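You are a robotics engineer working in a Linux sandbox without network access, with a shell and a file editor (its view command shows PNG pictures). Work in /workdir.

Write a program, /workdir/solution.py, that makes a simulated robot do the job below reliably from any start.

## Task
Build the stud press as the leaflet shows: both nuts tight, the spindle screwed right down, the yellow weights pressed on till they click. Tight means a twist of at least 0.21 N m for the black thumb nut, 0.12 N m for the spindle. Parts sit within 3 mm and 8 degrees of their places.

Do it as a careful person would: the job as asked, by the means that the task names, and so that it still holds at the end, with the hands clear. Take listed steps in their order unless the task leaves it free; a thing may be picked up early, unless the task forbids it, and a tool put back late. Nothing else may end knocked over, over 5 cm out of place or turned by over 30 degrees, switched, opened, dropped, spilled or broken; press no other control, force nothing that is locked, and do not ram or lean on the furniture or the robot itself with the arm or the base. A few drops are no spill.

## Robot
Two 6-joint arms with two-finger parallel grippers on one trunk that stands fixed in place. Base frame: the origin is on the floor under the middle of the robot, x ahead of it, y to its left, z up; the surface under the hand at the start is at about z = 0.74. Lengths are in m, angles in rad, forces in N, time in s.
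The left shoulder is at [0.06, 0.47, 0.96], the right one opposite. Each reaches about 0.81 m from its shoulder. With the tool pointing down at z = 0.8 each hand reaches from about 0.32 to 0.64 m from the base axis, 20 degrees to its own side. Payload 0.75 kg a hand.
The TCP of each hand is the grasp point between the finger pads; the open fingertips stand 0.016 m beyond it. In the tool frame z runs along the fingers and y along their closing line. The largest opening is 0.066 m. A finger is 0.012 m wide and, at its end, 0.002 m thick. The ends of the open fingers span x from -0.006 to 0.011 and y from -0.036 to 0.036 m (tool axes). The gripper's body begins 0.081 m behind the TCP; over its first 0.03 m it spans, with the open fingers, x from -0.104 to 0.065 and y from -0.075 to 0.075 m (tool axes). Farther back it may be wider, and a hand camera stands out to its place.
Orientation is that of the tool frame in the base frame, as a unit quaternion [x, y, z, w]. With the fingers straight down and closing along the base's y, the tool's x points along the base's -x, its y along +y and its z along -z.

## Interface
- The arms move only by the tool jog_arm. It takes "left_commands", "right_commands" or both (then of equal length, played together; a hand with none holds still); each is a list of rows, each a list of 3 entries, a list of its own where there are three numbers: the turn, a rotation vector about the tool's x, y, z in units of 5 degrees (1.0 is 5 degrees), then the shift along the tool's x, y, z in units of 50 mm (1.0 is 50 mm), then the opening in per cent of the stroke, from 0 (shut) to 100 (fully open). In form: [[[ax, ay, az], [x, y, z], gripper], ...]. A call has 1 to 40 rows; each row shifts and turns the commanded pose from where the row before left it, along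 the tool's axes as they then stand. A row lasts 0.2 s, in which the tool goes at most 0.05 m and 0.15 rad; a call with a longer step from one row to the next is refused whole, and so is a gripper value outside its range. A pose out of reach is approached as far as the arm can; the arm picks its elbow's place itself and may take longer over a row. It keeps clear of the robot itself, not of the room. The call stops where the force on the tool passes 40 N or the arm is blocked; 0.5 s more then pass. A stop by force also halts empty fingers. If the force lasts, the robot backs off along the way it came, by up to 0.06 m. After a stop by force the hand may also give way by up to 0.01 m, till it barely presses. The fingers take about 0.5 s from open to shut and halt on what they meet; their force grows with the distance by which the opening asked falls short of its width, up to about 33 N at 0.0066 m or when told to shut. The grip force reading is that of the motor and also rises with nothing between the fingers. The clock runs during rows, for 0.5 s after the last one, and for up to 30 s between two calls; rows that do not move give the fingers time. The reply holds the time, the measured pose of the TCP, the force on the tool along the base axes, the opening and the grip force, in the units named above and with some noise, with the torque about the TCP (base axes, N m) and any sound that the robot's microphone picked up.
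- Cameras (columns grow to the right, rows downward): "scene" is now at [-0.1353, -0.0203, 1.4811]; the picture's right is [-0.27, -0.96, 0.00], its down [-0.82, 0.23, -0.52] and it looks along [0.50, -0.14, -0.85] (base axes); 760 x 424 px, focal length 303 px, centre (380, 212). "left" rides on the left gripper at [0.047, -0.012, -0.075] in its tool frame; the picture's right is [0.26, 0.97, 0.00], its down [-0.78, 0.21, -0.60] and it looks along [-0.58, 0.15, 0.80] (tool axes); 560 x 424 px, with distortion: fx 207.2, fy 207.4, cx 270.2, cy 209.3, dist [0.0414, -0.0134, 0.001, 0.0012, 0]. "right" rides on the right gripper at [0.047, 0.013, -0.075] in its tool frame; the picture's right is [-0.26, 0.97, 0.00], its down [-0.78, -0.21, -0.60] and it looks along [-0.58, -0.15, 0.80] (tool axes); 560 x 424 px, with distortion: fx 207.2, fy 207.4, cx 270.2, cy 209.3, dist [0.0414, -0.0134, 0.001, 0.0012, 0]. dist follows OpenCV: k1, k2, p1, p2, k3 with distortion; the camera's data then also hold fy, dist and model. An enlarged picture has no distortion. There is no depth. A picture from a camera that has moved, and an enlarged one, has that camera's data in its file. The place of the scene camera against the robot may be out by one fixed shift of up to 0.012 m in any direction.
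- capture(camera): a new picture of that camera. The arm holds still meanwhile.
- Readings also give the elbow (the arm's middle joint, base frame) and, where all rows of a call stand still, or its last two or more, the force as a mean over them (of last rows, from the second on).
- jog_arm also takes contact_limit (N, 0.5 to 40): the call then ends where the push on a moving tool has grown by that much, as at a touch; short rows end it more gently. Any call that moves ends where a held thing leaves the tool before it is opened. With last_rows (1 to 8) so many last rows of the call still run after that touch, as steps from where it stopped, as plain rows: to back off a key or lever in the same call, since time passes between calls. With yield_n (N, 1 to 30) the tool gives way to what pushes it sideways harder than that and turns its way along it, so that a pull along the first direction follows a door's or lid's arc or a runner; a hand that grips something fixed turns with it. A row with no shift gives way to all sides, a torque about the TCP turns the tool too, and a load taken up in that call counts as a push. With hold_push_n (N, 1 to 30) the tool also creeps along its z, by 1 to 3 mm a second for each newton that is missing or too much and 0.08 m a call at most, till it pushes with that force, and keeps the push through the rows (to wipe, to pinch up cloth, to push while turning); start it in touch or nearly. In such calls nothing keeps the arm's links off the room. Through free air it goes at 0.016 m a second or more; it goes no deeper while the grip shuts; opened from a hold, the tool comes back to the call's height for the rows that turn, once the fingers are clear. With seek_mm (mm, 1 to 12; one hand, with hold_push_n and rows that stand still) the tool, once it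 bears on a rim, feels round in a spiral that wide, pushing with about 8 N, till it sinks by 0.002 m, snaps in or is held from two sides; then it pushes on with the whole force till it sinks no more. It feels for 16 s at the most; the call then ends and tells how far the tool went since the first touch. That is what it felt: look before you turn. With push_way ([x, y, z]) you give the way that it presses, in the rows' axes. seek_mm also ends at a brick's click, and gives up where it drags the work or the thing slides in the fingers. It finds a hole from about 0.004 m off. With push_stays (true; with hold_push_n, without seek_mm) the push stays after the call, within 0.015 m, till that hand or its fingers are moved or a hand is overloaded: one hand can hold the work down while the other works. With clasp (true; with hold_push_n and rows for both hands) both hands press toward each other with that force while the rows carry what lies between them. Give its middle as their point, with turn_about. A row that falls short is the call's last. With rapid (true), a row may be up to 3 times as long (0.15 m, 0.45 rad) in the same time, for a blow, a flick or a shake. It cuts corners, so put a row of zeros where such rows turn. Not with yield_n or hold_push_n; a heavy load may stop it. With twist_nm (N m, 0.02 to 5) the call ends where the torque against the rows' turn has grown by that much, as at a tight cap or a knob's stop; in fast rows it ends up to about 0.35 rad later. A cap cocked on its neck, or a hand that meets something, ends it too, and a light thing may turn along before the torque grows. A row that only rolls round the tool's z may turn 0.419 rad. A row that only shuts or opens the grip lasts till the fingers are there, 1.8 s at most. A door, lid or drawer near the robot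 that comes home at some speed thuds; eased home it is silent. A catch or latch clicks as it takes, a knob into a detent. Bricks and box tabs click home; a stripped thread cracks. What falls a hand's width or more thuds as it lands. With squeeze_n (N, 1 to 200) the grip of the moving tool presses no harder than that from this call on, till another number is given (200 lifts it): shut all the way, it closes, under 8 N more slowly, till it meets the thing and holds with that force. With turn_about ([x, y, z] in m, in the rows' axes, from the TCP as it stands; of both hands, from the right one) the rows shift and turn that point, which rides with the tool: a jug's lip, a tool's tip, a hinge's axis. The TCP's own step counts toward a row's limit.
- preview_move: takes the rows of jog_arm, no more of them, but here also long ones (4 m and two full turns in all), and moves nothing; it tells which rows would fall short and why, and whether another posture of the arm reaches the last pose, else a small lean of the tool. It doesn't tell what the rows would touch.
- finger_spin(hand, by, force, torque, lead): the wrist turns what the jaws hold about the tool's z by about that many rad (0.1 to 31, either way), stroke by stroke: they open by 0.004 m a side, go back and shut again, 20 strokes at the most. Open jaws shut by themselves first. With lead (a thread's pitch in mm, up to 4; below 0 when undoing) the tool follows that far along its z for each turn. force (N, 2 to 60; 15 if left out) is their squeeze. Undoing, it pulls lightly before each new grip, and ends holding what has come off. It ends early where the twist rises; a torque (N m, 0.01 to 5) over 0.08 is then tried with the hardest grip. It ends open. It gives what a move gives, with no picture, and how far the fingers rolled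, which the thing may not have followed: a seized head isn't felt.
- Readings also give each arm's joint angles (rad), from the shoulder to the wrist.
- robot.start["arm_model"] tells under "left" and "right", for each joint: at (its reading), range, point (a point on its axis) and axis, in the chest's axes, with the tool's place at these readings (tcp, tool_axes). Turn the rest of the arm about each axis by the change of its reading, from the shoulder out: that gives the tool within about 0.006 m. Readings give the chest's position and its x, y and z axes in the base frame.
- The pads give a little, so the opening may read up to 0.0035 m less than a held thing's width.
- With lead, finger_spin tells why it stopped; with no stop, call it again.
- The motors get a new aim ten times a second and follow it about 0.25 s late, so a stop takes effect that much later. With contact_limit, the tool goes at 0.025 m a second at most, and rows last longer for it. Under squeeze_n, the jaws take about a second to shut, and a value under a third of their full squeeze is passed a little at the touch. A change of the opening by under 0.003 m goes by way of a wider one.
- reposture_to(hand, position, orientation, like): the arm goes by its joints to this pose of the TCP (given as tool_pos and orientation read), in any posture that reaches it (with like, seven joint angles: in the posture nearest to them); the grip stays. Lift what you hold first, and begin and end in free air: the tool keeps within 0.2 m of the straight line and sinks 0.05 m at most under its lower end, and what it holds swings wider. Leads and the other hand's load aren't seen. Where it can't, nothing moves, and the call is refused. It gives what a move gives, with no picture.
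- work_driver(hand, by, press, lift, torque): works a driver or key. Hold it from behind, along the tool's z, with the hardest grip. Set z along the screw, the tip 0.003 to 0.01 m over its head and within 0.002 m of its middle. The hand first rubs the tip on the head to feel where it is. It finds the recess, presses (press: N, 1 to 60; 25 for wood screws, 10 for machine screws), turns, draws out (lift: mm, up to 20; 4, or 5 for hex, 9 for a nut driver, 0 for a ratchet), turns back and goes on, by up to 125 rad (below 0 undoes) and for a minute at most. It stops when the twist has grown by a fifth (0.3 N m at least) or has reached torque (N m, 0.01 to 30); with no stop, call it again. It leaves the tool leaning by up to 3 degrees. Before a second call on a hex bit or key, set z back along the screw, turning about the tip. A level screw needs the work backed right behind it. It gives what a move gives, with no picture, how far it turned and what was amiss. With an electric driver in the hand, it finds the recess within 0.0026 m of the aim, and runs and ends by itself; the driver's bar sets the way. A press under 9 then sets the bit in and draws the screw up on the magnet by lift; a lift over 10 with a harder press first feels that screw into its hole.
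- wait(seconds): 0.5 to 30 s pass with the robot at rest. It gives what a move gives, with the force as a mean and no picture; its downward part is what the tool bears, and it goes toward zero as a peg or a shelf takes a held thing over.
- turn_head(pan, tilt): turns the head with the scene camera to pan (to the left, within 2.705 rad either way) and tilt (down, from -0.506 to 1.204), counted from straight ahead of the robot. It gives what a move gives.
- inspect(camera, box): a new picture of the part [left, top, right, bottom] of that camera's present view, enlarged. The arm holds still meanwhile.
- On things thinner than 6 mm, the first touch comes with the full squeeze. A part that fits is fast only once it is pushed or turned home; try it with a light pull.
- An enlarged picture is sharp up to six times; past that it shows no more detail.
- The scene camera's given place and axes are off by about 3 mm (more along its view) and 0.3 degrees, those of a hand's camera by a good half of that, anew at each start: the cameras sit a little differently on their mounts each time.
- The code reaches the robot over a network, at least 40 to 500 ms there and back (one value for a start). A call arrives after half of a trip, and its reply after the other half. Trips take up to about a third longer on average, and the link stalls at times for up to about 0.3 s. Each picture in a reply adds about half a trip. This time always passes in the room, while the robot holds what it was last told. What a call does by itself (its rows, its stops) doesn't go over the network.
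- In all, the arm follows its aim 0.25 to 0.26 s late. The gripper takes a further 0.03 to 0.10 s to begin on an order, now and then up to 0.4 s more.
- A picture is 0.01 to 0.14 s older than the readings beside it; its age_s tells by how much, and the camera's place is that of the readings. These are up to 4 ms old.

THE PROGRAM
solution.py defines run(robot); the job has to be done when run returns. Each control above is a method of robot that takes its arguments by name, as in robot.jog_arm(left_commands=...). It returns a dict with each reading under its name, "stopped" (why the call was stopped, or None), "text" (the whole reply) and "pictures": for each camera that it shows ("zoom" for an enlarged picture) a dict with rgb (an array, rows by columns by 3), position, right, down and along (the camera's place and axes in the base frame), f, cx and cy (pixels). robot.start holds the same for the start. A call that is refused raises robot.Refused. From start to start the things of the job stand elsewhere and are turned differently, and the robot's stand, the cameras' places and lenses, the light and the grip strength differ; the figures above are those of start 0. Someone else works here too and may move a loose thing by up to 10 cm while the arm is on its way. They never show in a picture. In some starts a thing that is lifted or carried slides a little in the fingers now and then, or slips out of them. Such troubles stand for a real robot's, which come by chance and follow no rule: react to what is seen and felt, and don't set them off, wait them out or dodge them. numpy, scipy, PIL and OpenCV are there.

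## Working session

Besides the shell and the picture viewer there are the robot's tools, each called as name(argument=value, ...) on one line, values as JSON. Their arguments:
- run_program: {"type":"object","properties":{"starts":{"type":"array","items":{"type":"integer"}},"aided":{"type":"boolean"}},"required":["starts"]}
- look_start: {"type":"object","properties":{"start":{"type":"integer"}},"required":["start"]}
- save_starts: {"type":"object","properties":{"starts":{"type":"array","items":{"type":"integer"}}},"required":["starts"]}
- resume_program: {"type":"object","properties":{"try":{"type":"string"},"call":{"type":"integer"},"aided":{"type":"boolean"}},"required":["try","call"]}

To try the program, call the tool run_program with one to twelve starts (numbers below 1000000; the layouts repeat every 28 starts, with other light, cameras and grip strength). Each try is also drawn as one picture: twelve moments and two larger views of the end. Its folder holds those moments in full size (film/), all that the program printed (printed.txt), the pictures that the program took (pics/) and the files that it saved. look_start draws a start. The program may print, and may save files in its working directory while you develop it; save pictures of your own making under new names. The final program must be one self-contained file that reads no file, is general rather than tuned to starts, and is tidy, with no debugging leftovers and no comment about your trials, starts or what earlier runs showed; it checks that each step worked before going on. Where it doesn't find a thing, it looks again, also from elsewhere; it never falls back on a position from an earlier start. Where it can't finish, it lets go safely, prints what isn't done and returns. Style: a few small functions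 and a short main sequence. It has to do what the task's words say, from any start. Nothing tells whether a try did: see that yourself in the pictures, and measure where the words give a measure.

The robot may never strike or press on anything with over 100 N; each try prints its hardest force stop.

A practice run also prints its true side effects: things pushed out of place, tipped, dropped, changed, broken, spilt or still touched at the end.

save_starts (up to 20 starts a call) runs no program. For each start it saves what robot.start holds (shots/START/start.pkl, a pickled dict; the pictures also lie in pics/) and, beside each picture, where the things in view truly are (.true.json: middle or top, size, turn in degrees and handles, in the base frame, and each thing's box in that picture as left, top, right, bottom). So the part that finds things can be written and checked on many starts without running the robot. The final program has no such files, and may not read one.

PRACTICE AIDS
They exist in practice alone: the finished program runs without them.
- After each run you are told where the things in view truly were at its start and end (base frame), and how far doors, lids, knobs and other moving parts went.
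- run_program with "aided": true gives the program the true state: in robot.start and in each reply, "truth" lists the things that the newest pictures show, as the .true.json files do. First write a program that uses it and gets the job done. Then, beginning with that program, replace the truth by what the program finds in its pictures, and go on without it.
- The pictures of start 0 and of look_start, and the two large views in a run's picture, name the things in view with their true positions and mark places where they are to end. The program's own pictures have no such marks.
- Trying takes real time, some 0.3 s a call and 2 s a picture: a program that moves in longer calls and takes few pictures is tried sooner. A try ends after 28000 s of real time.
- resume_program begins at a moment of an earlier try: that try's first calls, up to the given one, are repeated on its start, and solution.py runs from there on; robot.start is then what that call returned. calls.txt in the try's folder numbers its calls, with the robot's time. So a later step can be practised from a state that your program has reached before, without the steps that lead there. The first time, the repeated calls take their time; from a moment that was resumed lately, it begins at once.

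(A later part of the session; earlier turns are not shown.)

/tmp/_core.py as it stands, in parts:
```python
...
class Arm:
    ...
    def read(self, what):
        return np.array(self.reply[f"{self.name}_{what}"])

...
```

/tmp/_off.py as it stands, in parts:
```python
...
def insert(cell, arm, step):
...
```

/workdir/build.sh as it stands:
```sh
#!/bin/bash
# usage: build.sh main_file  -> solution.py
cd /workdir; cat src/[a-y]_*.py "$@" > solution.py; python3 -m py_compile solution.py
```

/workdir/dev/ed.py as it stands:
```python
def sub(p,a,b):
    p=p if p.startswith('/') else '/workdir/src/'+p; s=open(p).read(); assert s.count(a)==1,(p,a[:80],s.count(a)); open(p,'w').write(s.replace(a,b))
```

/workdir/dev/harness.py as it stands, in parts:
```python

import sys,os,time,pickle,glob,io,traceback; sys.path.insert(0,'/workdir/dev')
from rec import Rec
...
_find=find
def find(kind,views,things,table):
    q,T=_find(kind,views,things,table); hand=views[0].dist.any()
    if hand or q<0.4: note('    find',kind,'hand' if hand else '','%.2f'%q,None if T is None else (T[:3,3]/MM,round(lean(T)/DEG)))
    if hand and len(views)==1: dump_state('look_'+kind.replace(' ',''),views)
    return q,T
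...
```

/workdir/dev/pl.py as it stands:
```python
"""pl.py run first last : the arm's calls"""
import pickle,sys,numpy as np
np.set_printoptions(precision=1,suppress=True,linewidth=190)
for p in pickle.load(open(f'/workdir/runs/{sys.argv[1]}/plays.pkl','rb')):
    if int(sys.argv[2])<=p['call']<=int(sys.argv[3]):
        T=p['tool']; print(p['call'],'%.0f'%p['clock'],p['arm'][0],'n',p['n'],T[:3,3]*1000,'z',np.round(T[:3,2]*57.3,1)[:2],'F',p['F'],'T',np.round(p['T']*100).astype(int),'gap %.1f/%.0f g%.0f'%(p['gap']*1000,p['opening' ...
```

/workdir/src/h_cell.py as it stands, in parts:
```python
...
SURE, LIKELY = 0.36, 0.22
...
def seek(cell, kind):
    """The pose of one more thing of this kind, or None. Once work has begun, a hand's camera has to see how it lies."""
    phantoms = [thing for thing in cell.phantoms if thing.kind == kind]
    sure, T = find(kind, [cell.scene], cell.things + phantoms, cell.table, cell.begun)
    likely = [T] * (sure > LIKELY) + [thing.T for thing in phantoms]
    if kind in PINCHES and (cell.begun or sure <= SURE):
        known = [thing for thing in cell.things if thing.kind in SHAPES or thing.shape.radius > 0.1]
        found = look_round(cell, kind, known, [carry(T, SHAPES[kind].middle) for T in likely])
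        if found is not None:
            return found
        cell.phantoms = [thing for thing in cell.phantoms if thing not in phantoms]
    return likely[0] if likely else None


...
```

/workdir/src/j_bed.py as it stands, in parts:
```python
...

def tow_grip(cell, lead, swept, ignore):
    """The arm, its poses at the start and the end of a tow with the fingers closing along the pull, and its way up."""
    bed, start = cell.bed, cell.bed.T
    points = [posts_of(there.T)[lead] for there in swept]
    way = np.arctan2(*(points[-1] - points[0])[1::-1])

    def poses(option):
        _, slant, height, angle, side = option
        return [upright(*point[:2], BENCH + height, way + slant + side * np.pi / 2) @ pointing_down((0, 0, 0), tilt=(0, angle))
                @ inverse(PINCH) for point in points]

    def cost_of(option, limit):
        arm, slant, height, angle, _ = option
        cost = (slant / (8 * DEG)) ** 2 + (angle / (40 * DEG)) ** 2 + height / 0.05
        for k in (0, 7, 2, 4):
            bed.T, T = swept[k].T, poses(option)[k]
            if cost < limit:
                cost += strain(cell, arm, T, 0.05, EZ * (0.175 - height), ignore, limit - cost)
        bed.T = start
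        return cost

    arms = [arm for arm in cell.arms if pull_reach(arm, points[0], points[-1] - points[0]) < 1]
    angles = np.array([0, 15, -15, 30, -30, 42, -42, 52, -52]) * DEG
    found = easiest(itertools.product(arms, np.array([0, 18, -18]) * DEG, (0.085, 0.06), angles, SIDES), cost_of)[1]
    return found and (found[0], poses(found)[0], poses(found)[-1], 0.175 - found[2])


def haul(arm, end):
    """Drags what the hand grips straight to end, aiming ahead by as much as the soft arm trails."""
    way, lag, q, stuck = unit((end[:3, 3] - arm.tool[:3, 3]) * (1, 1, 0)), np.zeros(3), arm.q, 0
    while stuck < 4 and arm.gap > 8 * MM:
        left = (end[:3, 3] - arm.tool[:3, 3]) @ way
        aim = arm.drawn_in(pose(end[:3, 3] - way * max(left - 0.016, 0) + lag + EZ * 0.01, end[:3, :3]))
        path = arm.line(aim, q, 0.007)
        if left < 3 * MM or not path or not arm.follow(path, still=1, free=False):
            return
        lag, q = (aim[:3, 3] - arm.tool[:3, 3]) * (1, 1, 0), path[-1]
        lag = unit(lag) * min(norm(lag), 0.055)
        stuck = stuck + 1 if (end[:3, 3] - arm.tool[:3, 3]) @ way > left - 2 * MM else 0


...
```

```bash
cd /workdir && cat dev/ed.py dev/rec.py && python3 - <<'E'
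import sys; sys.path.insert(0,'/workdir/dev')
from ed import sub
s=open('src/j_bed.py').read()
a=s.index('def tow_grip'); b=s.index('def haul')
s=s[:a]+s[a:b].replace('slant','askew')+s[b:]
open('src/j_bed.py','w').write(s)
sub('h_cell.py','likely = [T] * (sure > LIKELY) + [thing.T for thing in phantoms]','likely = ([T] if sure > LIKELY else []) + [thing.T for thing in phantoms]')
sub('../dev/harness.py','''def find(kind,views,things,table):
    q,T=_find(kind,views,things,table)''','''def find(kind,views,things,table,fallen=False):
    q,T=_find(kind,views,things,table,fallen)''')
E
grep -n "slant" src/*.py | head; (time N=3 ./py dev/virt.py 0 2>&1 | tail -20)
```

```text
def sub(p,a,b):
    p=p if p.startswith('/') else '/workdir/src/'+p; s=open(p).read(); assert s.count(a)==1,(p,a[:80],s.count(a)); open(p,'w').write(s.replace(a,b))
import numpy as np
class Rec:
    """counts calls, keeps the latest truth"""
    def __init__(s,robot): s._r=robot; s.start=robot.start; s.Refused=robot.Refused; s.calls=0; s.clock=0; s.truth={}; s._t(robot.start)
    def _t(s,r):
        s.clock=r.get('clock',s.clock)
        for t in r.get('truth',[]):
            L=s.truth.setdefault(t['name'],[])
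            L[:]=[u for u in L if np.hypot(*(np.array(u['centre'])-t['centre'])[:2])>0.012]+[t]
    def __getattr__(s,n):
        if n.startswith('__'): raise AttributeError(n)
        def f(**k):
            r=getattr(s._r,n)(**k); s.calls+=1; s._t(r); s.last=r; return r
        return f
src/a_math.py:92:def slant(T):
src/h_cell.py:228:    cost = ((stretch - 0.94) / 0.03) ** 2 + 0.2 * (1 + T[0, 0]) + (max(slant(T) - 47 * DEG, 0) / (6 * DEG)) ** 2
src/h_cell.py:229:    q = arm.posture(T) if slant(T) < 68 * DEG and stretch < 0.985 and cost < limit else None
src/i_grip.py:49:        penalty = hold.awkward + (slant(T) / (25 * DEG)) ** 2 + (T[2, 1] / 0.4) ** 2
src/i_grip.py:191:        cost += (lean(place) > 1) * (3 if thing.kind in ("spindle", "punch") else 25) + (slant(place @ grip) / (35 * DEG)) ** 2
start 0 bed(50,-14,-175): busR0>(30,-24) nutR0>(44,-36) TOWR0s0>(40,-14,179;149) ramL0>(36,24) TOWR30s0>(34,0,115;5) anvL22 fenR-38>(34,-16) fenR0 sprR-30 | sim 422s cpu 26s []
    close: anvil/put/hand/bed 1.9
real	0m27.188s
user	0m35.020s
sys	0m0.120s
```

```bash
cd /workdir && (time (./py dev/virt.py 1 > /tmp/v1.txt 2>&1 & ./py dev/virt.py 5 > /tmp/v5.txt 2>&1; wait)) 2>&1 | grep real; tail -5 /tmp/v1.txt /tmp/v5.txt 2>/dev/null || (tail -n 5 /tmp/v1.txt; tail -n 5 /tmp/v5.txt)
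```

```text
real	2m16.602s
start 1 bed(47,16,-88): busL0>(28,20) punL0>(34,22) TOWL15s0>(33,13,-160;76) fenR0>(40,-28) nutL0>(44,20) TOWL15s0>(30,0,-108;1) anvL0 fenR0 sprR-30 sprR-30 busL7 busL-30 ramL7 punL0 croL7 wasR-15 wasR0 nutL0 nutR7 spiL-7~3>(36,52,lying) spiL-52 weiR0 weiR-15 | sim 1194s cpu 132s ['anvil 21s']
    close: anvil/put/hand/bed 1.5, spindle/pick/hand/obstacle -4.4
start 5 bed(34,-11,-106): TOWR0s0>(35,-7,-99;63) TOWL15s0>(32,-4,-74;21) TOWL0s0>(30,-1,-69;0) anvL22 fenR0 sprR-30 sprR-30 busR-7 busR7 ramL7 punL-105>(27,13,lying) punL52 croR-7 wasR7 wasR15 nutR7 nutR7 spiL-7 weiR7 weiR15 | sim 1131s cpu 136s ['punch 29s']
    close: anvil/put/hand/bed 1.9
```

```bash
cd /workdir && ./build.sh dev/harness.py && mkdir -p old/src_031 && cp src/*.py old/src_031/
```

```text
(no output)
```

run_program(starts=[0,1,2,3,5,7,10,12], aided=true)

```text
start 0: the program ran to its end; ended at 1576 s after 1240 calls; force stops 0; side effects: none; picture: runs/031_start0/film.png
truly, at the start (base frame, m): press bed middle [0.5, -0.135, 0.817], turned -175.0 degrees; black anvil die middle [0.564, 0.163, 0.783], turned -85.0 degrees; white fence bar middle [0.684, -0.202, 0.748], turned -10.0 degrees; ram plate middle [0.334, 0.203, 0.746], turned 82.0 degrees; steel punch die middle [0.499, 0.249, 0.751], turned -85.0 degrees; blue cross bar middle [0.414, 0.139, 0.748], turned 95.0 degrees; red rubber spring middle [0.584, -0.332, 0.762], turned -172.0 degrees; brass guide bush middle [0.32, -0.074, 0.748], turned -71.0 degrees; thick washer middle [0.358, -0.263, 0.755], turned -99.0 degrees; red rubber spring middle [0.432, -0.424, 0.762], turned 6.0 degrees; brass guide bush middle [0.626, -0.268, 0.748], turned 83.0 degrees; thick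 washer middle [0.413, -0.271, 0.755], turned -99.0 degrees; black thumb nut middle [0.302, -0.147, 0.747], turned 155.0 degrees; black thumb nut middle [0.48, -0.29, 0.747], turned 124.0 degrees; spindle middle [0.505, 0.35, 0.751], turned -57.0 degrees; yellow fly weight middle [0.509, -0.379, 0.753], turned -164.0 degrees
truly, at the end (base frame, m): press bed middle [0.318, -0.003, 0.817], turned 103.0 degrees; black anvil die middle [0.324, -0.002, 0.763], turned -153.0 degrees; white fence bar middle [0.281, -0.011, 0.77], turned 103.0 degrees; ram plate middle [0.325, -0.001, 0.818], turned 103.0 degrees; steel punch die middle [0.324, -0.001, 0.819], turned -141.0 degrees; blue cross bar middle [0.323, -0.003, 0.87], turned 103.0 degrees; red rubber spring middle [0.337, -0.058, 0.784], turned -143.0 degrees; thick washer middle [0.31, 0.054, 0.878], turned -17.0 degrees; red rubber spring middle [0.311, 0.054, 0.784], turned -71.0 degrees; brass guide bush middle [0.337, -0.058, 0.815], turned 81.0 degrees; black thumb nut middle [0.311, 0.054, 0.887], turned 77.0 degrees; black thumb nut middle [0.337, -0.059, 0.887], turned 105.0 degrees; spindle middle [0.323, -0.003, 0.887], turned 94.0 degrees; yellow fly weight middle [0.327, -0.051, 0.929], turned -70.0 degrees; yellow fly weight middle [0.32, 0.045, 0.929], turned 168.0 degrees; neck section middle [0.35, -0.54, 0.75], turned -60.0 degrees
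That didn't work: the nut doesn't sit right
The press is built.

start 1: the program ran to its end; ended at 1444 s after 906 calls; force stops 2, the hardest at 40 N; side effects: none; picture: runs/031_start1/film.png
truly, at the start (base frame, m): press bed middle [0.468, 0.15, 0.817], turned -88.0 degrees; black anvil die middle [0.463, 0.297, 0.783], turned -101.0 degrees; white fence bar middle [0.314, -0.114, 0.748], turned 131.0 degrees; ram plate middle [0.297, 0.325, 0.746], turned -108.0 degrees; steel punch die middle [0.332, 0.162, 0.765], turned 101.0 degrees; blue cross bar middle [0.381, 0.352, 0.748], turned -90.0 degrees; red rubber spring middle [0.461, -0.055, 0.762], turned -107.0 degrees; brass guide bush middle [0.56, 0.006, 0.748], turned 32.0 degrees; thick washer middle [0.256, -0.196, 0.755], turned -109.0 degrees; red rubber spring middle [0.507, 0.01, 0.762], turned -41.0 degrees; brass guide bush middle [0.363, 0.072, 0.748], turned -84.0 degrees; thick washer middle [0.309, -0.215, 0.755], turned -109.0 degrees; black thumb nut middle [0.338, -0.005, 0.747], turned 139.0 degrees; black thumb nut middle [0.394, -0.133, 0.747], turned 116.0 degrees; spindle middle [0.526, 0.487, 0.751], turned -94.0 degrees; yellow fly weight middle [0.422, -0.241, 0.753], turned -159.0 degrees
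truly, at the end (base frame, m): press bed middle [0.277, 0.017, 0.817], turned -94.0 degrees; black anvil die middle [0.271, 0.017, 0.763], turned -79.0 degrees; white fence bar middle [0.314, 0.014, 0.77], turned -94.0 degrees; ram plate middle [0.271, 0.018, 0.818], turned -93.0 degrees; steel punch die middle [0.27, 0.018, 0.819], turned 83.0 degrees; blue cross bar middle [0.27, 0.018, 0.87], turned -94.0 degrees; red rubber spring middle [0.275, 0.075, 0.784], turned 10.0 degrees; red rubber spring middle [0.267, -0.04, 0.784], turned -126.0 degrees; black thumb nut middle [0.275, 0.075, 0.887], turned 102.0 degrees; black thumb nut middle [0.267, -0.04, 0.894], turned 112.0 degrees; spindle middle [0.526, 0.487, 0.751], turned -94.0 degrees; yellow fly weight middle [0.422, -0.241, 0.753], turned -159.0 degrees; yellow fly weight middle [0.449, -0.144, 0.753], turned -146.0 degrees; hip section middle [0.31, -0.51, 0.758], turned -90.0 degrees; neck section middle [0.3, -0.39, 0.75], turned -60.0 degrees; wooden top knob middle [0.405, -0.52, 0.755], turned 90.0 degrees
That didn't work: the nut doesn't sit right
That didn't work: the right arm was stopped in row 21 (right hand): the force on the tool passed its limit at 40 N (the readings are from after the stop); the commanded pose is now the measured one
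That didn't work: the right arm was stopped in row 21 (right hand): the force on the tool passed its limit at 40 N (the readings are from after the stop); the commanded pose is now the measured one
That didn't work: neither hand can take the nut
That didn't work: neither hand can take the nut
That didn't work: neither hand can take the nut
dev cap reached

start 2: the program ran to its end; ended at 1921 s after 1252 calls; force stops 0; side effects: none; picture: runs/031_start2/film.png
truly, at the start (base frame, m): press bed middle [0.462, -0.124, 0.817], turned -79.0 degrees; black anvil die middle [0.529, 0.1, 0.783], turned -89.0 degrees; white fence bar middle [0.303, -0.077, 0.748], turned 151.0 degrees; ram plate middle [0.314, 0.188, 0.746], turned -99.0 degrees; steel punch die middle [0.455, 0.051, 0.765], turned 58.0 degrees; blue cross bar middle [0.384, 0.114, 0.748], turned -95.0 degrees; red rubber spring middle [0.303, -0.215, 0.762], turned 68.0 degrees; brass guide bush middle [0.587, -0.144, 0.748], turned 51.0 degrees; thick washer middle [0.325, -0.456, 0.755], turned -72.0 degrees; red rubber spring middle [0.406, -0.332, 0.762], turned 147.0 degrees; brass guide bush middle [0.288, -0.157, 0.748], turned 67.0 degrees; thick washer middle [0.379, -0.438, 0.755], turned -72.0 degrees; black thumb nut middle [0.305, -0.296, 0.747], turned -158.0 degrees; black thumb nut middle [0.435, -0.274, 0.747], turned 3.0 degrees; spindle middle [0.476, 0.314, 0.751], turned 27.0 degrees; yellow fly weight middle [0.458, -0.466, 0.753], turned -145.0 degrees
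truly, at the end (base frame, m): press bed middle [0.301, -0.019, 0.817], turned -89.0 degrees; black anvil die middle [0.296, -0.019, 0.763], turned -164.0 degrees; white fence bar middle [0.339, -0.019, 0.77], turned -89.0 degrees; ram plate middle [0.296, -0.019, 0.818], turned 91.0 degrees; steel punch die middle [0.296, -0.019, 0.819], turned 44.0 degrees; blue cross bar middle [0.296, -0.019, 0.87], turned 91.0 degrees; red rubber spring middle [0.297, -0.076, 0.784], turned 53.0 degrees; brass guide bush middle [0.297, -0.077, 0.815], turned 35.0 degrees; thick washer middle [0.296, -0.077, 0.878], turned -87.0 degrees; red rubber spring middle [0.294, 0.039, 0.784], turned -168.0 degrees; brass guide bush middle [0.294, 0.038, 0.815], turned -176.0 degrees; thick washer middle [0.294, 0.039, 0.878], turned -149.0 degrees; black thumb nut middle [0.297, -0.077, 0.887], turned 155.0 degrees; black thumb nut middle [0.294, 0.039, 0.887], turned 46.0 degrees; spindle middle [0.296, -0.019, 0.886], turned 94.0 degrees; yellow fly weight middle [0.3, -0.067, 0.929], turned -51.0 degrees
The press is built.

start 3: the program ran to its end; ended at 1111 s after 794 calls; force stops 1, the hardest at 40 N; side effects: none; picture: runs/031_start3/film.png
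truly, at the start (base frame, m): press bed middle [0.462, 0.0, 0.817], turned -84.0 degrees; black anvil die middle [0.504, 0.168, 0.783], turned -91.0 degrees; white fence bar middle [0.322, -0.002, 0.748], turned -88.0 degrees; ram plate middle [0.283, 0.206, 0.746], turned -104.0 degrees; steel punch die middle [0.265, 0.133, 0.777], turned 74.0 degrees; blue cross bar middle [0.396, 0.241, 0.748], turned -91.0 degrees; red rubber spring middle [0.334, -0.258, 0.762], turned 153.0 degrees; brass guide bush middle [0.472, -0.303, 0.748], turned -131.0 degrees; thick washer middle [0.278, -0.399, 0.755], turned -56.0 degrees; red rubber spring middle [0.474, -0.138, 0.762], turned -35.0 degrees; brass guide bush middle [0.401, -0.182, 0.748], turned -93.0 degrees; thick washer middle [0.324, -0.368, 0.755], turned -56.0 degrees; black thumb nut middle [0.347, -0.089, 0.747], turned 51.0 degrees; black thumb nut middle [0.262, -0.187, 0.747], turned -178.0 degrees; spindle middle [0.424, 0.35, 0.751], turned -175.0 degrees; yellow fly weight middle [0.565, -0.303, 0.753], turned 114.0 degrees
truly, at the end (base frame, m): press bed middle [0.31, 0.04, 0.817], turned -4.0 degrees; black anvil die middle [0.31, 0.034, 0.763], turned -63.0 degrees; white fence bar middle [0.312, 0.079, 0.77], turned -4.0 degrees; ram plate middle [0.31, 0.034, 0.818], turned 176.0 degrees; steel punch die middle [0.31, 0.035, 0.819], turned -66.0 degrees; blue cross bar middle [0.31, 0.034, 0.87], turned -4.0 degrees; red rubber spring middle [0.368, 0.03, 0.784], turned -148.0 degrees; brass guide bush middle [0.367, 0.03, 0.815], turned -52.0 degrees; thick washer middle [0.354, 0.004, 0.764], turned -166.0 degrees; red rubber spring middle [0.251, 0.038, 0.784], turned 65.0 degrees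; brass guide bush middle [0.252, 0.039, 0.815], turned -98.0 degrees; thick washer middle [0.252, 0.038, 0.878], turned -124.0 degrees; black thumb nut middle [0.347, -0.089, 0.747], turned 51.0 degrees; black thumb nut middle [0.262, -0.187, 0.747], turned -178.0 degrees; spindle middle [0.424, 0.35, 0.751], turned -175.0 degrees; yellow fly weight middle [0.565, -0.303, 0.753], turned 114.0 degrees
That didn't work: the punch isn't where it was
That didn't work: the punch isn't where it was
That didn't work: the fingers missed the washer
That didn't work: the fingers missed the washer
That didn't work: the washer sits badly in the fingers
The right hand is in trouble: the washer slipped out of the fingers
The right hand is in trouble: the right arm was stopped in row 1 (right hand): the held thing left the tool; the commanded pose is now the measured one
That didn't work: the washer slipped out of the fingers
dev cap reached

start 5: the program ran to its end; ended at 1745 s after 1163 calls; force stops 0; side effects: none; picture: runs/031_start5/film.png
truly, at the start (base frame, m): press bed middle [0.338, -0.121, 0.817], turned -106.0 degrees; black anvil die middle [0.424, 0.052, 0.783], turned -107.0 degrees; white fence bar middle [0.416, -0.312, 0.748], turned 46.0 degrees; ram plate middle [0.24, 0.199, 0.746], turned -48.0 degrees; steel punch die middle [0.475, 0.016, 0.751], turned -123.0 degrees; blue cross bar middle [0.46, -0.132, 0.748], turned -93.0 degrees; red rubber spring middle [0.392, -0.385, 0.762], turned -152.0 degrees; brass guide bush middle [0.51, -0.313, 0.748], turned 132.0 degrees; thick washer middle [0.255, -0.444, 0.755], turned -95.0 degrees; red rubber spring middle [0.59, -0.217, 0.762], turned -139.0 degrees; brass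 guide bush middle [0.308, -0.383, 0.748], turned -161.0 degrees; thick washer middle [0.31, -0.449, 0.755], turned -95.0 degrees; black thumb nut middle [0.24, -0.254, 0.747], turned -162.0 degrees; black thumb nut middle [0.315, -0.282, 0.747], turned 32.0 degrees; spindle middle [0.443, 0.244, 0.781], turned -86.0 degrees; yellow fly weight middle [0.388, -0.521, 0.753], turned -106.0 degrees
truly, at the end (base frame, m): press bed middle [0.304, 0.006, 0.817], turned -88.0 degrees; black anvil die middle [0.298, 0.005, 0.763], turned -148.0 degrees; white fence bar middle [0.341, 0.006, 0.77], turned 92.0 degrees; ram plate middle [0.297, 0.005, 0.818], turned -87.0 degrees; steel punch die middle [0.298, 0.005, 0.819], turned 111.0 degrees; blue cross bar middle [0.298, 0.005, 0.87], turned -88.0 degrees; red rubber spring middle [0.3, -0.052, 0.784], turned 120.0 degrees; red rubber spring middle [0.296, 0.064, 0.784], turned -106.0 degrees; black thumb nut middle [0.3, -0.053, 0.887], turned 151.0 degrees; black thumb nut middle [0.296, 0.063, 0.887], turned 91.0 degrees; spindle middle [0.298, 0.005, 0.886], turned -88.0 degrees; yellow fly weight middle [0.296, 0.053, 0.929], turned -179.0 degrees; yellow fly weight middle [0.3, -0.043, 0.929], turned 82.0 degrees; washer rest middle [0.279, -0.451, 0.748], turned -90.0 degrees; neck section middle [0.25, -0.64, 0.75], turned -60.0 degrees; rib section middle [0.36, -0.63, 0.754], turned -110.0 degrees
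That didn't work: the ram plate isn't where it was
That didn't work: the fingers missed the washer
The press is built.

start 7: the program ran to its end; ended at 1544 s after 1192 calls; force stops 0; side effects: none; picture: runs/031_start7/film.png
truly, at the start (base frame, m): press bed middle [0.436, -0.108, 0.817], turned -109.0 degrees; black anvil die middle [0.51, 0.08, 0.783], turned -90.0 degrees; white fence bar middle [0.297, 0.058, 0.748], turned -170.0 degrees; ram plate middle [0.295, 0.241, 0.746], turned 42.0 degrees; steel punch die middle [0.446, 0.092, 0.765], turned 14.0 degrees; blue cross bar middle [0.396, 0.091, 0.748], turned 90.0 degrees; red rubber spring middle [0.286, -0.458, 0.762], turned 14.0 degrees; brass guide bush middle [0.269, -0.154, 0.748], turned -143.0 degrees; thick washer middle [0.257, -0.328, 0.755], turned -99.0 degrees; red rubber spring middle [0.565, -0.178, 0.762], turned -73.0 degrees; brass guide bush middle [0.633, -0.304, 0.748], turned -124.0 degrees; thick washer middle [0.312, -0.337, 0.755], turned -99.0 degrees; black thumb nut middle [0.517, -0.285, 0.747], turned 29.0 degrees; black thumb nut middle [0.41, -0.281, 0.747], turned -56.0 degrees; spindle middle [0.521, 0.301, 0.751], turned -3.0 degrees; yellow fly weight middle [0.489, -0.494, 0.753], turned -97.0 degrees
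truly, at the end (base frame, m): press bed middle [0.328, 0.0, 0.817], turned -54.0 degrees; black anvil die middle [0.324, -0.004, 0.763], turned -129.0 degrees; ram plate middle [0.324, -0.003, 0.818], turned -54.0 degrees; steel punch die middle [0.325, -0.003, 0.819], turned -9.0 degrees; blue cross bar middle [0.324, -0.005, 0.87], turned -53.0 degrees; red rubber spring middle [0.358, -0.051, 0.784], turned -70.0 degrees; brass guide bush middle [0.358, -0.05, 0.815], turned -153.0 degrees; thick washer middle [0.358, -0.05, 0.878], turned -128.0 degrees; red rubber spring middle [0.289, 0.042, 0.784], turned -67.0 degrees; brass guide bush middle [0.289, 0.043, 0.815], turned -104.0 degrees; thick washer middle [0.29, 0.043, 0.878], turned -144.0 degrees; black thumb nut middle [0.289, 0.043, 0.887], turned 32.0 degrees; black thumb nut middle [0.358, -0.051, 0.887], turned -130.0 degrees; spindle middle [0.324, -0.005, 0.887], turned -104.0 degrees; yellow fly weight middle [0.336, 0.042, 0.929], turned -83.0 degrees; yellow fly weight middle [0.312, -0.051, 0.929], turned 67.0 degrees
That didn't work: the fence isn't where it was
That didn't work: the spindle isn't where it was
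The press is built.

start 10: the program ran to its end; ended at 1126 s after 734 calls; force stops 0; side effects: none; picture: runs/031_start10/film.png
truly, at the start (base frame, m): press bed middle [0.511, -0.008, 0.817], turned -76.0 degrees; black anvil die middle [0.56, 0.13, 0.783], turned -90.0 degrees; white fence bar middle [0.342, -0.196, 0.748], turned -70.0 degrees; ram plate middle [0.354, 0.063, 0.746], turned -118.0 degrees; steel punch die middle [0.32, 0.192, 0.765], turned 75.0 degrees; blue cross bar middle [0.477, 0.306, 0.748], turned -93.0 degrees; red rubber spring middle [0.304, -0.084, 0.762], turned 18.0 degrees; brass guide bush middle [0.538, -0.204, 0.748], turned -88.0 degrees; thick washer middle [0.337, -0.361, 0.755], turned -70.0 degrees; red rubber spring middle [0.702, -0.188, 0.762], turned 170.0 degrees; brass guide bush middle [0.395, -0.06, 0.748], turned -79.0 degrees; thick washer middle [0.389, -0.342, 0.755], turned -70.0 degrees; black thumb nut middle [0.42, -0.2, 0.747], turned 60.0 degrees; black thumb nut middle [0.484, -0.162, 0.747], turned -142.0 degrees; spindle middle [0.596, 0.342, 0.751], turned -138.0 degrees; yellow fly weight middle [0.469, -0.339, 0.753], turned -30.0 degrees
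truly, at the end (base frame, m): press bed middle [0.349, 0.014, 0.817], turned -55.0 degrees; black anvil die middle [0.344, 0.01, 0.763], turned -145.0 degrees; white fence bar middle [0.38, 0.036, 0.77], turned 126.0 degrees; ram plate middle [0.344, 0.012, 0.818], turned -55.0 degrees; steel punch die middle [0.344, 0.012, 0.819], turned 51.0 degrees; blue cross bar middle [0.345, 0.011, 0.87], turned 125.0 degrees; red rubber spring middle [0.311, 0.058, 0.784], turned 6.0 degrees; brass guide bush middle [0.311, 0.059, 0.815], turned -53.0 degrees; thick washer middle [0.332, -0.363, 0.756], turned -160.0 degrees; red rubber spring middle [0.377, -0.037, 0.784], turned 168.0 degrees; brass guide bush middle [0.378, -0.036, 0.815], turned -133.0 degrees; thick washer middle [0.352, -0.049, 0.764], turned 88.0 degrees; black thumb nut middle [0.42, -0.2, 0.747], turned 60.0 degrees; black thumb nut middle [0.484, -0.162, 0.747], turned -142.0 degrees; spindle middle [0.596, 0.342, 0.751], turned -138.0 degrees; yellow fly weight middle [0.469, -0.339, 0.753], turned -30.0 degrees
That didn't work: the ram plate isn't where it was
That didn't work: the washer slipped out of the fingers
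That didn't work: the fingers missed the washer
That didn't work: no washer is to be seen
That didn't work: no washer is to be seen
That didn't work: no washer is to be seen
dev cap reached

start 12: the program ran to its end; ended at 1175 s after 799 calls; force stops 0; side effects: none; picture: runs/031_start12/film.png
truly, at the start (base frame, m): press bed middle [0.422, -0.037, 0.817], turned 70.0 degrees; black anvil die middle [0.486, 0.149, 0.783], turned -86.0 degrees; white fence bar middle [0.414, -0.2, 0.748], turned 81.0 degrees; ram plate middle [0.342, 0.173, 0.746], turned 82.0 degrees; steel punch die middle [0.411, 0.182, 0.765], turned 89.0 degrees; blue cross bar middle [0.302, 0.321, 0.748], turned -154.0 degrees; red rubber spring middle [0.409, -0.427, 0.762], turned 160.0 degrees; brass guide bush middle [0.358, -0.398, 0.748], turned 176.0 degrees; thick washer middle [0.295, -0.335, 0.755], turned -89.0 degrees; red rubber spring middle [0.588, -0.19, 0.762], turned 87.0 degrees; brass guide bush middle [0.265, -0.209, 0.748], turned 70.0 degrees; thick washer middle [0.351, -0.334, 0.755], turned -89.0 degrees; black thumb nut middle [0.309, -0.139, 0.747], turned 100.0 degrees; black thumb nut middle [0.346, -0.235, 0.747], turned 6.0 degrees; spindle middle [0.49, 0.385, 0.751], turned -20.0 degrees; yellow fly weight middle [0.546, -0.261, 0.753], turned 95.0 degrees
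truly, at the end (base frame, m): press bed middle [0.306, -0.009, 0.817], turned 104.0 degrees; black anvil die middle [0.312, -0.007, 0.763], turned -130.0 degrees; white fence bar middle [0.269, -0.017, 0.77], turned 104.0 degrees; ram plate middle [0.312, -0.007, 0.818], turned 104.0 degrees; steel punch die middle [0.312, -0.007, 0.819], turned 95.0 degrees; blue cross bar middle [0.312, -0.007, 0.87], turned 104.0 degrees; red rubber spring middle [0.298, 0.05, 0.784], turned 82.0 degrees; thick washer middle [0.295, -0.065, 0.764], turned -150.0 degrees; red rubber spring middle [0.326, -0.063, 0.784], turned 100.0 degrees; brass guide bush middle [0.326, -0.064, 0.815], turned 70.0 degrees; thick washer middle [0.326, -0.063, 0.878], turned -76.0 degrees; black thumb nut middle [0.309, -0.139, 0.747], turned 100.0 degrees; black thumb nut middle [0.346, -0.235, 0.747], turned 6.0 degrees; spindle middle [0.49, 0.385, 0.751], turned -20.0 degrees; yellow fly weight middle [0.546, -0.261, 0.753], turned 95.0 degrees; yellow fly weight middle [0.579, -0.314, 0.753], turned 121.0 degrees
That didn't work: the cross bar doesn't go home
That didn't work: the cross bar doesn't go home
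That didn't work: the washer slipped out of the fingers
That didn't work: no washer is to be seen
That didn't work: no washer is to be seen
That didn't work: no washer is to be seen
dev cap reached
```

```bash
cd /workdir; for s in 3 10 12 5; do echo "== $s"; grep -n -i "washer" runs/031_start$s/log.txt | cut -c1-200 | head -42; done | cut -d: -f2- | head -150
```

```text
== 3
[ 643    884] > do_step step9:washer
[ 643    884] > pick R washer@[327, -369, 753] hold7~0w22
[ 647    902]     measure washer [ 327.2 -368.7  753. ] lean 0.0 d [0.2 0.3 0. ] [0. 0. 0.] q 0.53
[ 650    905]     measure washer [ 327.2 -368.7  753. ] lean 0.0 d [0. 0. 0.] [0. 0. 0.] q 0.47
[ 656    910]     measure washer [ 326.6 -367.6  752.9] lean 0.4 d [-0.6  1.  -0.1] [ 0.2 -0.3 -0. ] q 0.52
[ 660    918]     check_load washer [253.6  32.6 900.3] lean 0.8 d [ 0.2 -0.1 -0.1] [-0.2 -0.6  0. ] q 0.52
[ 672    930]     measure washer [257.5  35.5 874.5] lean 1.0 d [ 0.2 -1.  -0.5] [-0.7 -0.8  0. ] q 0.63
[ 672    930] DONE step9:washer cpu 160 real 849
[ 672    930] > do_step step10:washer
[ 672    930] > pick R washer@[280, -400, 753] hold-15~0w22
[ 675    942]     measure washer [ 280.6 -400.3  753. ] lean 0.0 d [ 0.1 -0.3  0. ] [0. 0. 0.] q 0.39
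[ 678    945]     measure washer [ 280.5 -400.3  753. ] lean 0.0 d [-0.  0.  0.] [0. 0. 0.] q 0.37
[ 681    948] TROUBLE pick Trouble('the fingers missed the washer')
[ 698    961] > look_round washer [block@[512, 246, 740] rest@[304, -384, 740] weight@[568, -306, 740]] [[ 0.3 -0.4  0.7] [ 0.3 -0.4  0.8]]
[ 700    973]     find washer hand 0.49 (array([ 268.8, -385.9,  740. ]), 0)
[ 701    973]     find washer hand 0.51 (array([ 268.2, -385.8,  740. ]), 0)
[ 701    973] > do_step step10:washer
[ 701    973] > shift [washer@[268, -386, 740]] [[L hold0~0w22 0.8051] [L hold7~0w22 0.8404] [L hold-7~0w22 0.8414]]
[ 701    973] > pick R washer@[268, -386, 740] hold15~0w22
[ 704    987]     measure washer [ 268.5 -385.9  740. ] lean 0.0 d [ 0.2 -0.1  0. ] [0. 0. 0.] q 0.51
[ 707    989]     measure washer [ 268.1 -386.2  740. ] lean 0.0 d [-0.3 -0.3  0. ] [0. 0. 0.] q 0.47
[ 717    999] TROUBLE pick Trouble('the fingers missed the washer')
[ 734   1008] > look_round washer [block@[512, 246, 740] rest@[304, -384, 740] weight@[568, -306, 740]] [[ 0.2 -0.4  0.7] [ 0.3 -0.4  0.8] [ 0.3 -0.4  0.7]]
[ 736   1021]     find washer hand 0.49 (array([ 250. , -353.1,  740. ]), 0)
[ 737   1021]     find washer hand 0.51 (array([ 249.6, -352.9,  740. ]), 0)
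[ 737   1021] > do_step step10:washer
[ 737   1021] > pick R washer@[250, -353, 740] hold15~0w22
[ 740   1031]     measure washer [ 249.6 -353.2  740. ] lean 0.0 d [-0.  -0.2  0. ] [0. 0. 0.] q 0.63
[ 743   1033]     measure washer [ 249.7 -353.5  740. ] lean 0.0 d [ 0.1 -0.4  0. ] [0. 0. 0.] q 0.55
[ 750   1039]     measure washer [ 249.7 -353.9  740. ] lean 0.4 d [-0.  -0.4  0. ] [-0.4 -0.1  0. ] q 0.58
[ 754   1047]     check_load washer [372.   26.5 891.7] lean 11.8 d [-0.3  0.2 -1.4] [12.5  2.5 -0.2] q 0.42
[ 755   1047] TROUBLE do_step Trouble('the washer sits badly in the fingers')
[ 759   1050]     check_load washer [372.   26.8 891.3] lean 14.0 d [-0.   0.1  0.1] [ 2.   0.4 -0. ] q 0.45
[ 760   1058] TROUBLE set_down Trouble('the washer slipped out of the fingers')
[ 773   1065] > look_round washer [block@[512, 246, 740] rest@[304, -384, 740] weight@[568, -306, 740]] [[ 0.3 -0.1  0.7] [ 0.3 -0.4  0.8] [ 0.3 -0.4  0.7]]
[ 775   1080]     find washer hand 0.49 (array([ 274.6, -120.5,  740. ]), 0)
[ 776   1080]     find washer hand 0.54 (array([ 274.2, -120.5,  740. ]), 0)
[ 776   1080] > do_step step10:washer
[ 776   1080] > pick R washer@[274, -120, 740] hold-15~0w22
[ 779   1093]     measure washer [ 273.9 -120.9  740. ] lean 0.0 d [-0.3 -0.4  0. ] [0. 0. 0.] q 0.51
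[ 783   1096]     measure washer [ 273.4 -120.9  740. ] lean 0.0 d [-0.5  0.   0. ] [0. 0. 0.] q 0.51
[ 792   1103]     measure washer [ 273.9 -119.3  739.9] lean 1.0 d [ 0.5  1.6 -0.1] [0.9 0.3 0. ] q 0.55
== 10
[ 542    688] > do_step step9:washer
[ 542    688] > pick R washer@[390, -340, 753] hold15~0w22
[ 546    704]     measure washer [ 389.9 -339.4  753. ] lean 0.0 d [0.4 0.2 0. ] [0. 0. 0.] q 0.64
[ 549    706]     measure washer [ 389.8 -339.4  753. ] lean 0.0 d [-0.1 -0.1  0. ] [0. 0. 0.] q 0.59
[ 556    711]     measure washer [ 390.2 -339.   753.4] lean 2.8 d [0.4 0.4 0.4] [ 2.1 -1.9 -0. ] q 0.56
[ 558    718] TROUBLE do_step Trouble('the washer slipped out of the fingers')
[ 570    729]     find washer  0.15 (array([301.5,  66.5, 887.4]), 0)
[ 570    729] > look_round washer [block@[560, 211, 740] rest@[363, -349, 740] weight@[469, -337, 740]] []
[ 572    741]     find washer hand 0.08 (array([613.1, 393.4, 740. ]), 0)
[ 574    744]     find washer hand 0.18 (array([312.6,  69.6, 876.3]), 0)
[ 577    760]     find washer hand 0.17 (array([ 704.1, -338.1,  740. ]), 0)
[ 579    764]     find washer hand 0.12 (array([318.1,  63.6, 885.3]), 0)
[ 582    776]     find washer hand 0.00 (array([ 337.2, -358.7,  753. ]), 0)
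[ 584    779]     find washer hand 0.00 (array([ 337.2, -358.7,  753. ]), 0)
[ 587    788]     find washer hand 0.11 (array([ 465.6, -499.8,  740. ]), 0)
[ 589    792]     find washer hand 0.00 (array([ 337.2, -358.7,  753. ]), 0)
[ 592    800]     find washer hand 0.00 (array([ 337.2, -358.7,  753. ]), 0)
[ 594    803]     find washer hand 0.00 (array([ 337.2, -358.7,  753. ]), 0)
[ 597    812]     find washer hand 0.17 (array([ 351.4, -552.1,  740. ]), 0)
[ 599    815]     find washer hand 0.00 (array([ 337.1, -358.4,  753. ]), 0)
[ 599    815]   bed bed@[345, 12, 740] -55 lacks ['washer'] clutter 5
[ 599    815] > do_step step9:washer
[ 599    815] > pick R washer@[337, -358, 753] hold15~0w22
[ 602    826]     measure washer [ 337.3 -358.4  753. ] lean 0.0 d [0.4 0.1 0. ] [0. 0. 0.] q 0.65
[ 605    828]     measure washer [ 337.3 -358.4  753. ] lean 0.0 d [-0.1 -0.   0. ] [0. 0. 0.] q 0.55
[ 609    832] TROUBLE pick Trouble('the fingers missed the washer')
[ 621    841]     find washer  0.14 (array([301.6,  66.5, 887.3]), 0)
[ 621    841] > look_round washer [block@[560, 211, 740] weight@[469, -337, 740] weight@[601, -313, 740]] []
[ 623    854]     find washer hand 0.09 (array([614.8, 391.7, 740. ]), 0)
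[ 625    858]     find washer hand 0.23 (array([313.4,  68.8, 876.2]), 0)
[ 626    858]     find washer hand 0.21 (array([639.5, -29.1, 740. ]), 0)
[ 629    874]     find washer hand 0.18 (array([ 694.8, -344.1,  740. ]), 0)
[ 631    878]     find washer hand 0.11 (array([319.4,  61.5, 879.3]), 0)
[ 634    890]     find washer hand 0.00 (array([ 341.6, -370.4,  753. ]), 0)
[ 636    893]     find washer hand 0.00 (array([ 341.6, -370.4,  753. ]), 0)
[ 639    903]     find washer hand 0.10 (array([ 467.8, -499.8,  740. ]), 0)
[ 641    906]     find washer hand 0.00 (array([ 341.6, -370.4,  753. ]), 0)
[ 644    915]     find washer hand 0.00 (array([ 341.6, -370.4,  753. ]), 0)
[ 646    918]     find washer hand 0.00 (array([ 341.6, -370.4,  753. ]), 0)
[ 649    926]     find washer hand 0.16 (array([ 335.2, -366.1,  753. ]), 0)
[ 651    930]     find washer hand 0.00 (array([ 332.4, -357.9,  753. ]), 0)
[ 651    930]   bed bed@[345, 12, 740] -55 lacks ['washer'] clutter 5
== 12
[ 624    802] > do_step step9:washer
[ 624    802] > pick R washer@[350, -333, 753] hold0~0w22
[ 628    823]     measure washer [ 350.3 -333.3  753. ] lean 0.0 d [0.6 0.1 0. ] [0. 0. 0.] q 0.58
[ 631    826]     measure washer [ 350.  -333.5  753. ] lean 0.0 d [-0.3 -0.1  0. ] [0. 0. 0.] q 0.53
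[ 637    830]     measure washer [ 350.  -333.3  752.7] lean 1.0 d [-0.1  0.2 -0.3] [-0.7 -0.6  0. ] q 0.58
[ 641    836]     check_load washer [320.9 -62.2 900.6] lean 1.3 d [ 0.3 -0.1 -0.4] [-0.1 -1.7  0. ] q 0.60
[ 653    845]     measure washer [325.  -61.5 874.8] lean 1.0 d [ 0.7  0.6 -0.2] [ 0.2 -1.  -0. ] q 0.63
[ 653    845] DONE step9:washer cpu 139 real 811
[ 653    845] > do_step step10:washer
[ 653    845] > pick R washer@[294, -334, 753] hold7~0w22
[ 656    859]     measure washer [ 293.  -334.5  753. ] lean 0.0 d [-0.7 -0.   0. ] [0. 0. 0.] q 0.59
[ 659    861]     measure washer [ 293.1 -334.6  753. ] lean 0.0 d [ 0.1 -0.1  0. ] [0. 0. 0.] q 0.57
[ 665    866]     measure washer [ 293.7 -334.9  753.1] lean 0.8 d [ 0.7 -0.3  0.1] [-0.4 -0.7 -0. ] q 0.58
[ 667    872] TROUBLE do_step Trouble('the washer slipped out of the fingers')
[ 680    883]     find washer  0.19 (array([ 303.9, -553.2,  740. ]), 0)
[ 680    883] > look_round washer [block@[478, 229, 740] rest@[322, -334, 740] weight@[545, -260, 740]] []
[ 682    897]     find washer hand 0.20 (array([542.3, 405.5, 740. ]), 0)
[ 684    900]     find washer hand 0.10 (array([590.3, -27.9, 740. ]), 0)
[ 687    916]     find washer hand 0.29 (array([ 501.7, -613.9,  740. ]), 0)
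[ 688    916]     find washer hand 0.22 (array([ 500. , -614.7,  740. ]), 0)
[ 690    921]     find washer hand 0.05 (array([304.6,  54.5, 878.1]), 0)
[ 693    933]     find washer hand 0.21 (array([542.8, 404.2, 740. ]), 0)
[ 695    937]     find washer hand 0.27 (array([576.7,  -2.4, 740. ]), 0)
[ 696    937]     find washer hand 0.19 (array([525.8, 354.3, 740. ]), 0)
[ 699    947]     find washer hand 0.11 (array([ 409.1, -502.5,  740. ]), 0)
[ 701    950]     find washer hand 0.00 (array([ 349.9, -333.6,  753. ]), 0)
[ 704    959]     find washer hand 0.25 (array([543.6, 403.8, 740. ]), 0)
[ 705    959]     find washer hand 0.19 (array([544.8, 404.3, 740. ]), 0)
[ 707    963]     find washer hand 0.00 (array([ 349.9, -333.6,  753. ]), 0)
[ 710    971]     find washer hand 0.14 (array([ 292.4, -547.8,  740. ]), 0)
[ 712    975]     find washer hand 0.00 (array([ 357.8, -333.6,  753. ]), 0)
[ 712    975]   bed bed@[310, -5, 740] 104 lacks ['washer'] clutter 7
[ 712    975] > do_step step10:washer
[ 712    975] TROUBLE do_step Trouble('no washer is to be seen')
[ 725    985]     find washer  0.20 (array([ 303.9, -553.2,  740. ]), 0)
[ 725    985] > look_round washer [block@[478, 229, 740] rest@[322, -334, 740] weight@[545, -260, 740]] []
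[ 727    998]     find washer hand 0.14 (array([541.3, 406.5, 740. ]), 0)
[ 729   1002]     find washer hand 0.11 (array([575.8, -10. , 740. ]), 0)
[ 732   1018]     find washer hand 0.19 (array([ 387.1, -574.9,  740. ]), 0)
[ 734   1021]     find washer hand 0.05 (array([304.8,  54.3, 878.3]), 0)
[ 737   1034]     find washer hand 0.20 (array([543.2, 404.8, 740. ]), 0)
[ 739   1037]     find washer hand 0.11 (array([544.6, 392.9, 740. ]), 0)
== 5
[ 495    792] > do_step step9:washer
[ 495    792] > pick R washer@[254, -444, 753] hold15~0w22
[ 498    806]     measure washer [ 254.5 -444.3  753. ] lean 0.0 d [0.4 0.1 0. ] [0. 0. 0.] q 0.59
[ 501    809]     measure washer [ 254.5 -444.5  753. ] lean 0.0 d [-0.1 -0.1  0. ] [0. 0. 0.] q 0.50
[ 509    818] TROUBLE pick Trouble('the fingers missed the washer')
[ 521    827] > look_round washer [block@[446, 130, 740] weight@[649, -412, 740] weight@[388, -521, 740]] [[ 0.3 -0.5  0.8] [ 0.3 -0.4  0.8]]
[ 523    837]     find washer hand 0.54 (array([ 252., -452.,  753.]), 0)
[ 524    837]     find washer hand 0.54 (array([ 251.7, -451.6,  753. ]), 0)
[ 524    837] > do_step step9:washer
[ 524    837] > pick R washer@[310, -450, 753] hold15~0w22
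[ 527    849]     measure washer [ 308.1 -451.6  753. ] lean 0.0 d [-1.8 -2.   0. ] [0. 0. 0.] q 0.54
[ 530    852]     measure washer [ 308.  -451.6  753. ] lean 0.0 d [-0.1 -0.   0. ] [0. 0. 0.] q 0.44
[ 535    856]     measure washer [ 306.2 -452.1  753.4] lean 2.1 d [-1.8 -0.5  0.4] [-0.8 -1.9 -0. ] q 0.46
[ 539    864]     check_load washer [297.1  63.2 905.2] lean 6.0 d [ 0.4 -0.3  1.7] [-5.3 -3.3 -0. ] q 0.53
[ 543    867]     check_load washer [298.   61.3 904.4] lean 0.5 d [ 0.1 -0.   0.3] [-0.1  0.  -0. ] q 0.53
[ 557    881]     measure washer [294.3  63.9 877.5] lean 1.3 d [-0.3  0.4  2.5] [0.5 1.2 0. ] q 0.58
[ 557    881] DONE step9:washer cpu 191 real 837
[ 557    881] > do_step step10:washer
[ 557    881] > pick R washer@[252, -452, 753] hold15~0w22
[ 560    896]     measure washer [ 251.3 -452.1  753. ] lean 0.0 d [-0.4 -0.5  0. ] [0. 0. 0.] q 0.62
```

```bash
cd /workdir && sed -n 1,36p old/src_030/i_grip.py | cut -c1-190; python3 dev/pl.py 031_start3 676 681; python3 dev/pl.py 031_start3 706 717; cat dev/show.py
```

```text
# ---------------------------------------------------------------- picking up and setting down

PINCH = pose(np.array([3.5, 0, TIP - 3]) * MM)
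PINCHES = {  # where the fingers may pinch each part: its width and the height (mm), and what else Hold takes
    "anvil": [(24, 18)], "spring": [(26, 34)], "bush": [(20, 11)], "ram plate": [(37.7, 6.5)], "punch": [(22, 39)],
    "cross bar": [(31.8, 7.5)], "washer": [(22, 3.2)], "nut": [(27.6, 7.5)], "weight": [(29.8, 9.5)],
    "fence": [(18, 8, x, (0, 0, 0), skew) for x in (0, 28, -28) for skew in (0, 20, -20, 40, -40)],
    "spindle": [(21.5, 63), *[(12, height, 0, (0, 0, 90)) for height in (38, 31, 24)],
                *[(7.5, 67.2, a * 26, (b * 90, 0, 0)) for a in SIDES for b in SIDES]]}
HOVER = 0.05
BACK = pose(-EZ * HOVER)


class Hold:
    """A way to hold a part; grip is the tool's pose in the part's axes.

    The hand is leant by angle and turned by turn (degrees). With a skew it comes in askew, and
    the part swings into line as the fingers close.
    """

    def __init__(self, kind, angle, width, height, x=0, turn=(0, 0, 0), skew=0):
        self.angle, self.awkward = angle, abs(skew) / 10 + abs(x) / 10
        self.width, self.opening = width * MM, (width + 13 + abs(skew) * 0.9) * MM
        on_axis = pose(EX * PINCH[0, 3] * (kind in THREADED and not angle))
        spot = pose((x * MM, 0, height * MM), rot(np.array(turn) * DEG))
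        self.grip, self.entry = (spot @ pointing_down((0, 0, 0), yaw) @ turned(EY, angle) @ inverse(PINCH) @ on_axis
                                 for yaw in (0, skew * DEG))


@lru_cache(maxsize=None)
def holds(kind):
    """The holds that keep the hand clear of the part itself, the straightest first."""
    found = [Hold(kind, angle, *pinch) for angle in sorted(np.arange(-16, 17) * 7.5 * DEG, key=abs) for pinch in PINCHES[kind]]
    return [hold for hold in found
676 945 r n 5 [ 281.7 -398.9  773.5] z [  1.2 -14.5] F [ 0.2 -0.1  0.7] T [-3  4  3] gap 34.8/35 g0  
679 946 r n 1 [ 280.7 -400.1  772.7] z [  1.1 -14.8] F [-2.4 -0.2  2. ] T [ 3 -2 -1] gap 34.8/35 g0  
680 947 r n 1 [ 281.7 -400.5  772.9] z [  1.4 -15. ] F [-1.  -0.8  1.4] T [-1  4  0] gap 3.8/0 g31  
681 948 r n 2 [ 281.7 -400.4  772.9] z [  1.4 -15. ] F [-1.  -0.4  0.9] T [-2  6  0] gap 3.8/0 g32  
708 991 r n 1 [ 276.9 -385.   759.5] z [-14.9  -0. ] F [ 0.1 -1.9 17.6] T [-30  -5   1] gap 34.7/35 g0  
709 992 r n 1 [ 276.9 -385.1  759.5] z [-15.   -0.1] F [-1.3 -0.1 16.2] T [-31  -2  -8] gap 34.5/35 g0  
710 992 r n 1 [ 276.9 -385.1  759.4] z [-15.1  -0.1] F [-1.3  0.  21.2] T [-38  -6   1] gap 34.6/35 g0  
711 993 r n 1 [ 276.9 -385.1  759.4] z [-15.1  -0.1] F [-0.6 -0.2 19.7] T [-36  -1  -6] gap 34.6/35 g0  
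712 994 r n 1 [ 276.8 -385.1  759.3] z [-15.4  -0.2] F [-2.1  0.2 24.2] T [-41  -2  -8] gap 34.5/35 g0  
713 995 r n 1 [ 276.6 -385.2  759.7] z [-14.3   0.2] F [ 1.3  0.2 12.1] T [-31   8  -2] gap 34.6/35 g0  
714 996 r n 1 [ 276.7 -385.2  759.3] z [-14.3   0.2] F [-2.8 -1.3 29.9] T [-56  -7   0] gap 34.8/35 g0  
715 997 r n 1 [ 276.8 -385.2  759.3] z [-14.3   0.2] F [-0.8 -0.4 29.5] T [-58   4   1] gap 34.8/35 g1  
716 998 r n 1 [ 277.6 -389.9  759.4] z [-14.5   0.3] F [-1.9 -5.1 30.4] T [-2  0  2] gap 0.0/0 g25  
717 999 r n 2 [ 277.6 -389.5  759.4] z [-14.5   0.3] F [-1.8 -4.7 30.6] T [-5 -3  1] gap 0.0/0 g25  
"""show.py cols scale run/prefix ... : logged fits with their outlines -> pics/m.png ; prefix ending in :0 or :1 picks one view"""
from off import *
ims=[]
for p in sys.argv[3:]:
    p,_,k=p.partition(':'); d=logged(p)
    for v in (d['views'][int(k):int(k)+1] if k else d['views']):
        im=overlay(v,[(t.shape,t.T) for t in unflat(d['things'])] if 'things' in d else [(SHAPES[d['kind']],d['T'])],[(SHAPES[a],b) for a,b in d.get('others',[])])
        im=cv2.resize(im,None,fx=float(sys.argv[2]),fy=float(sys.argv[2]),interpolation=cv2.INTER_AREA); cv2.putText(im,p[3:],(3,12),0,0.45,(255,255,0),1); ims.append(im)
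mont(ims,'pics/m.png',int(sys.argv[1]))
```

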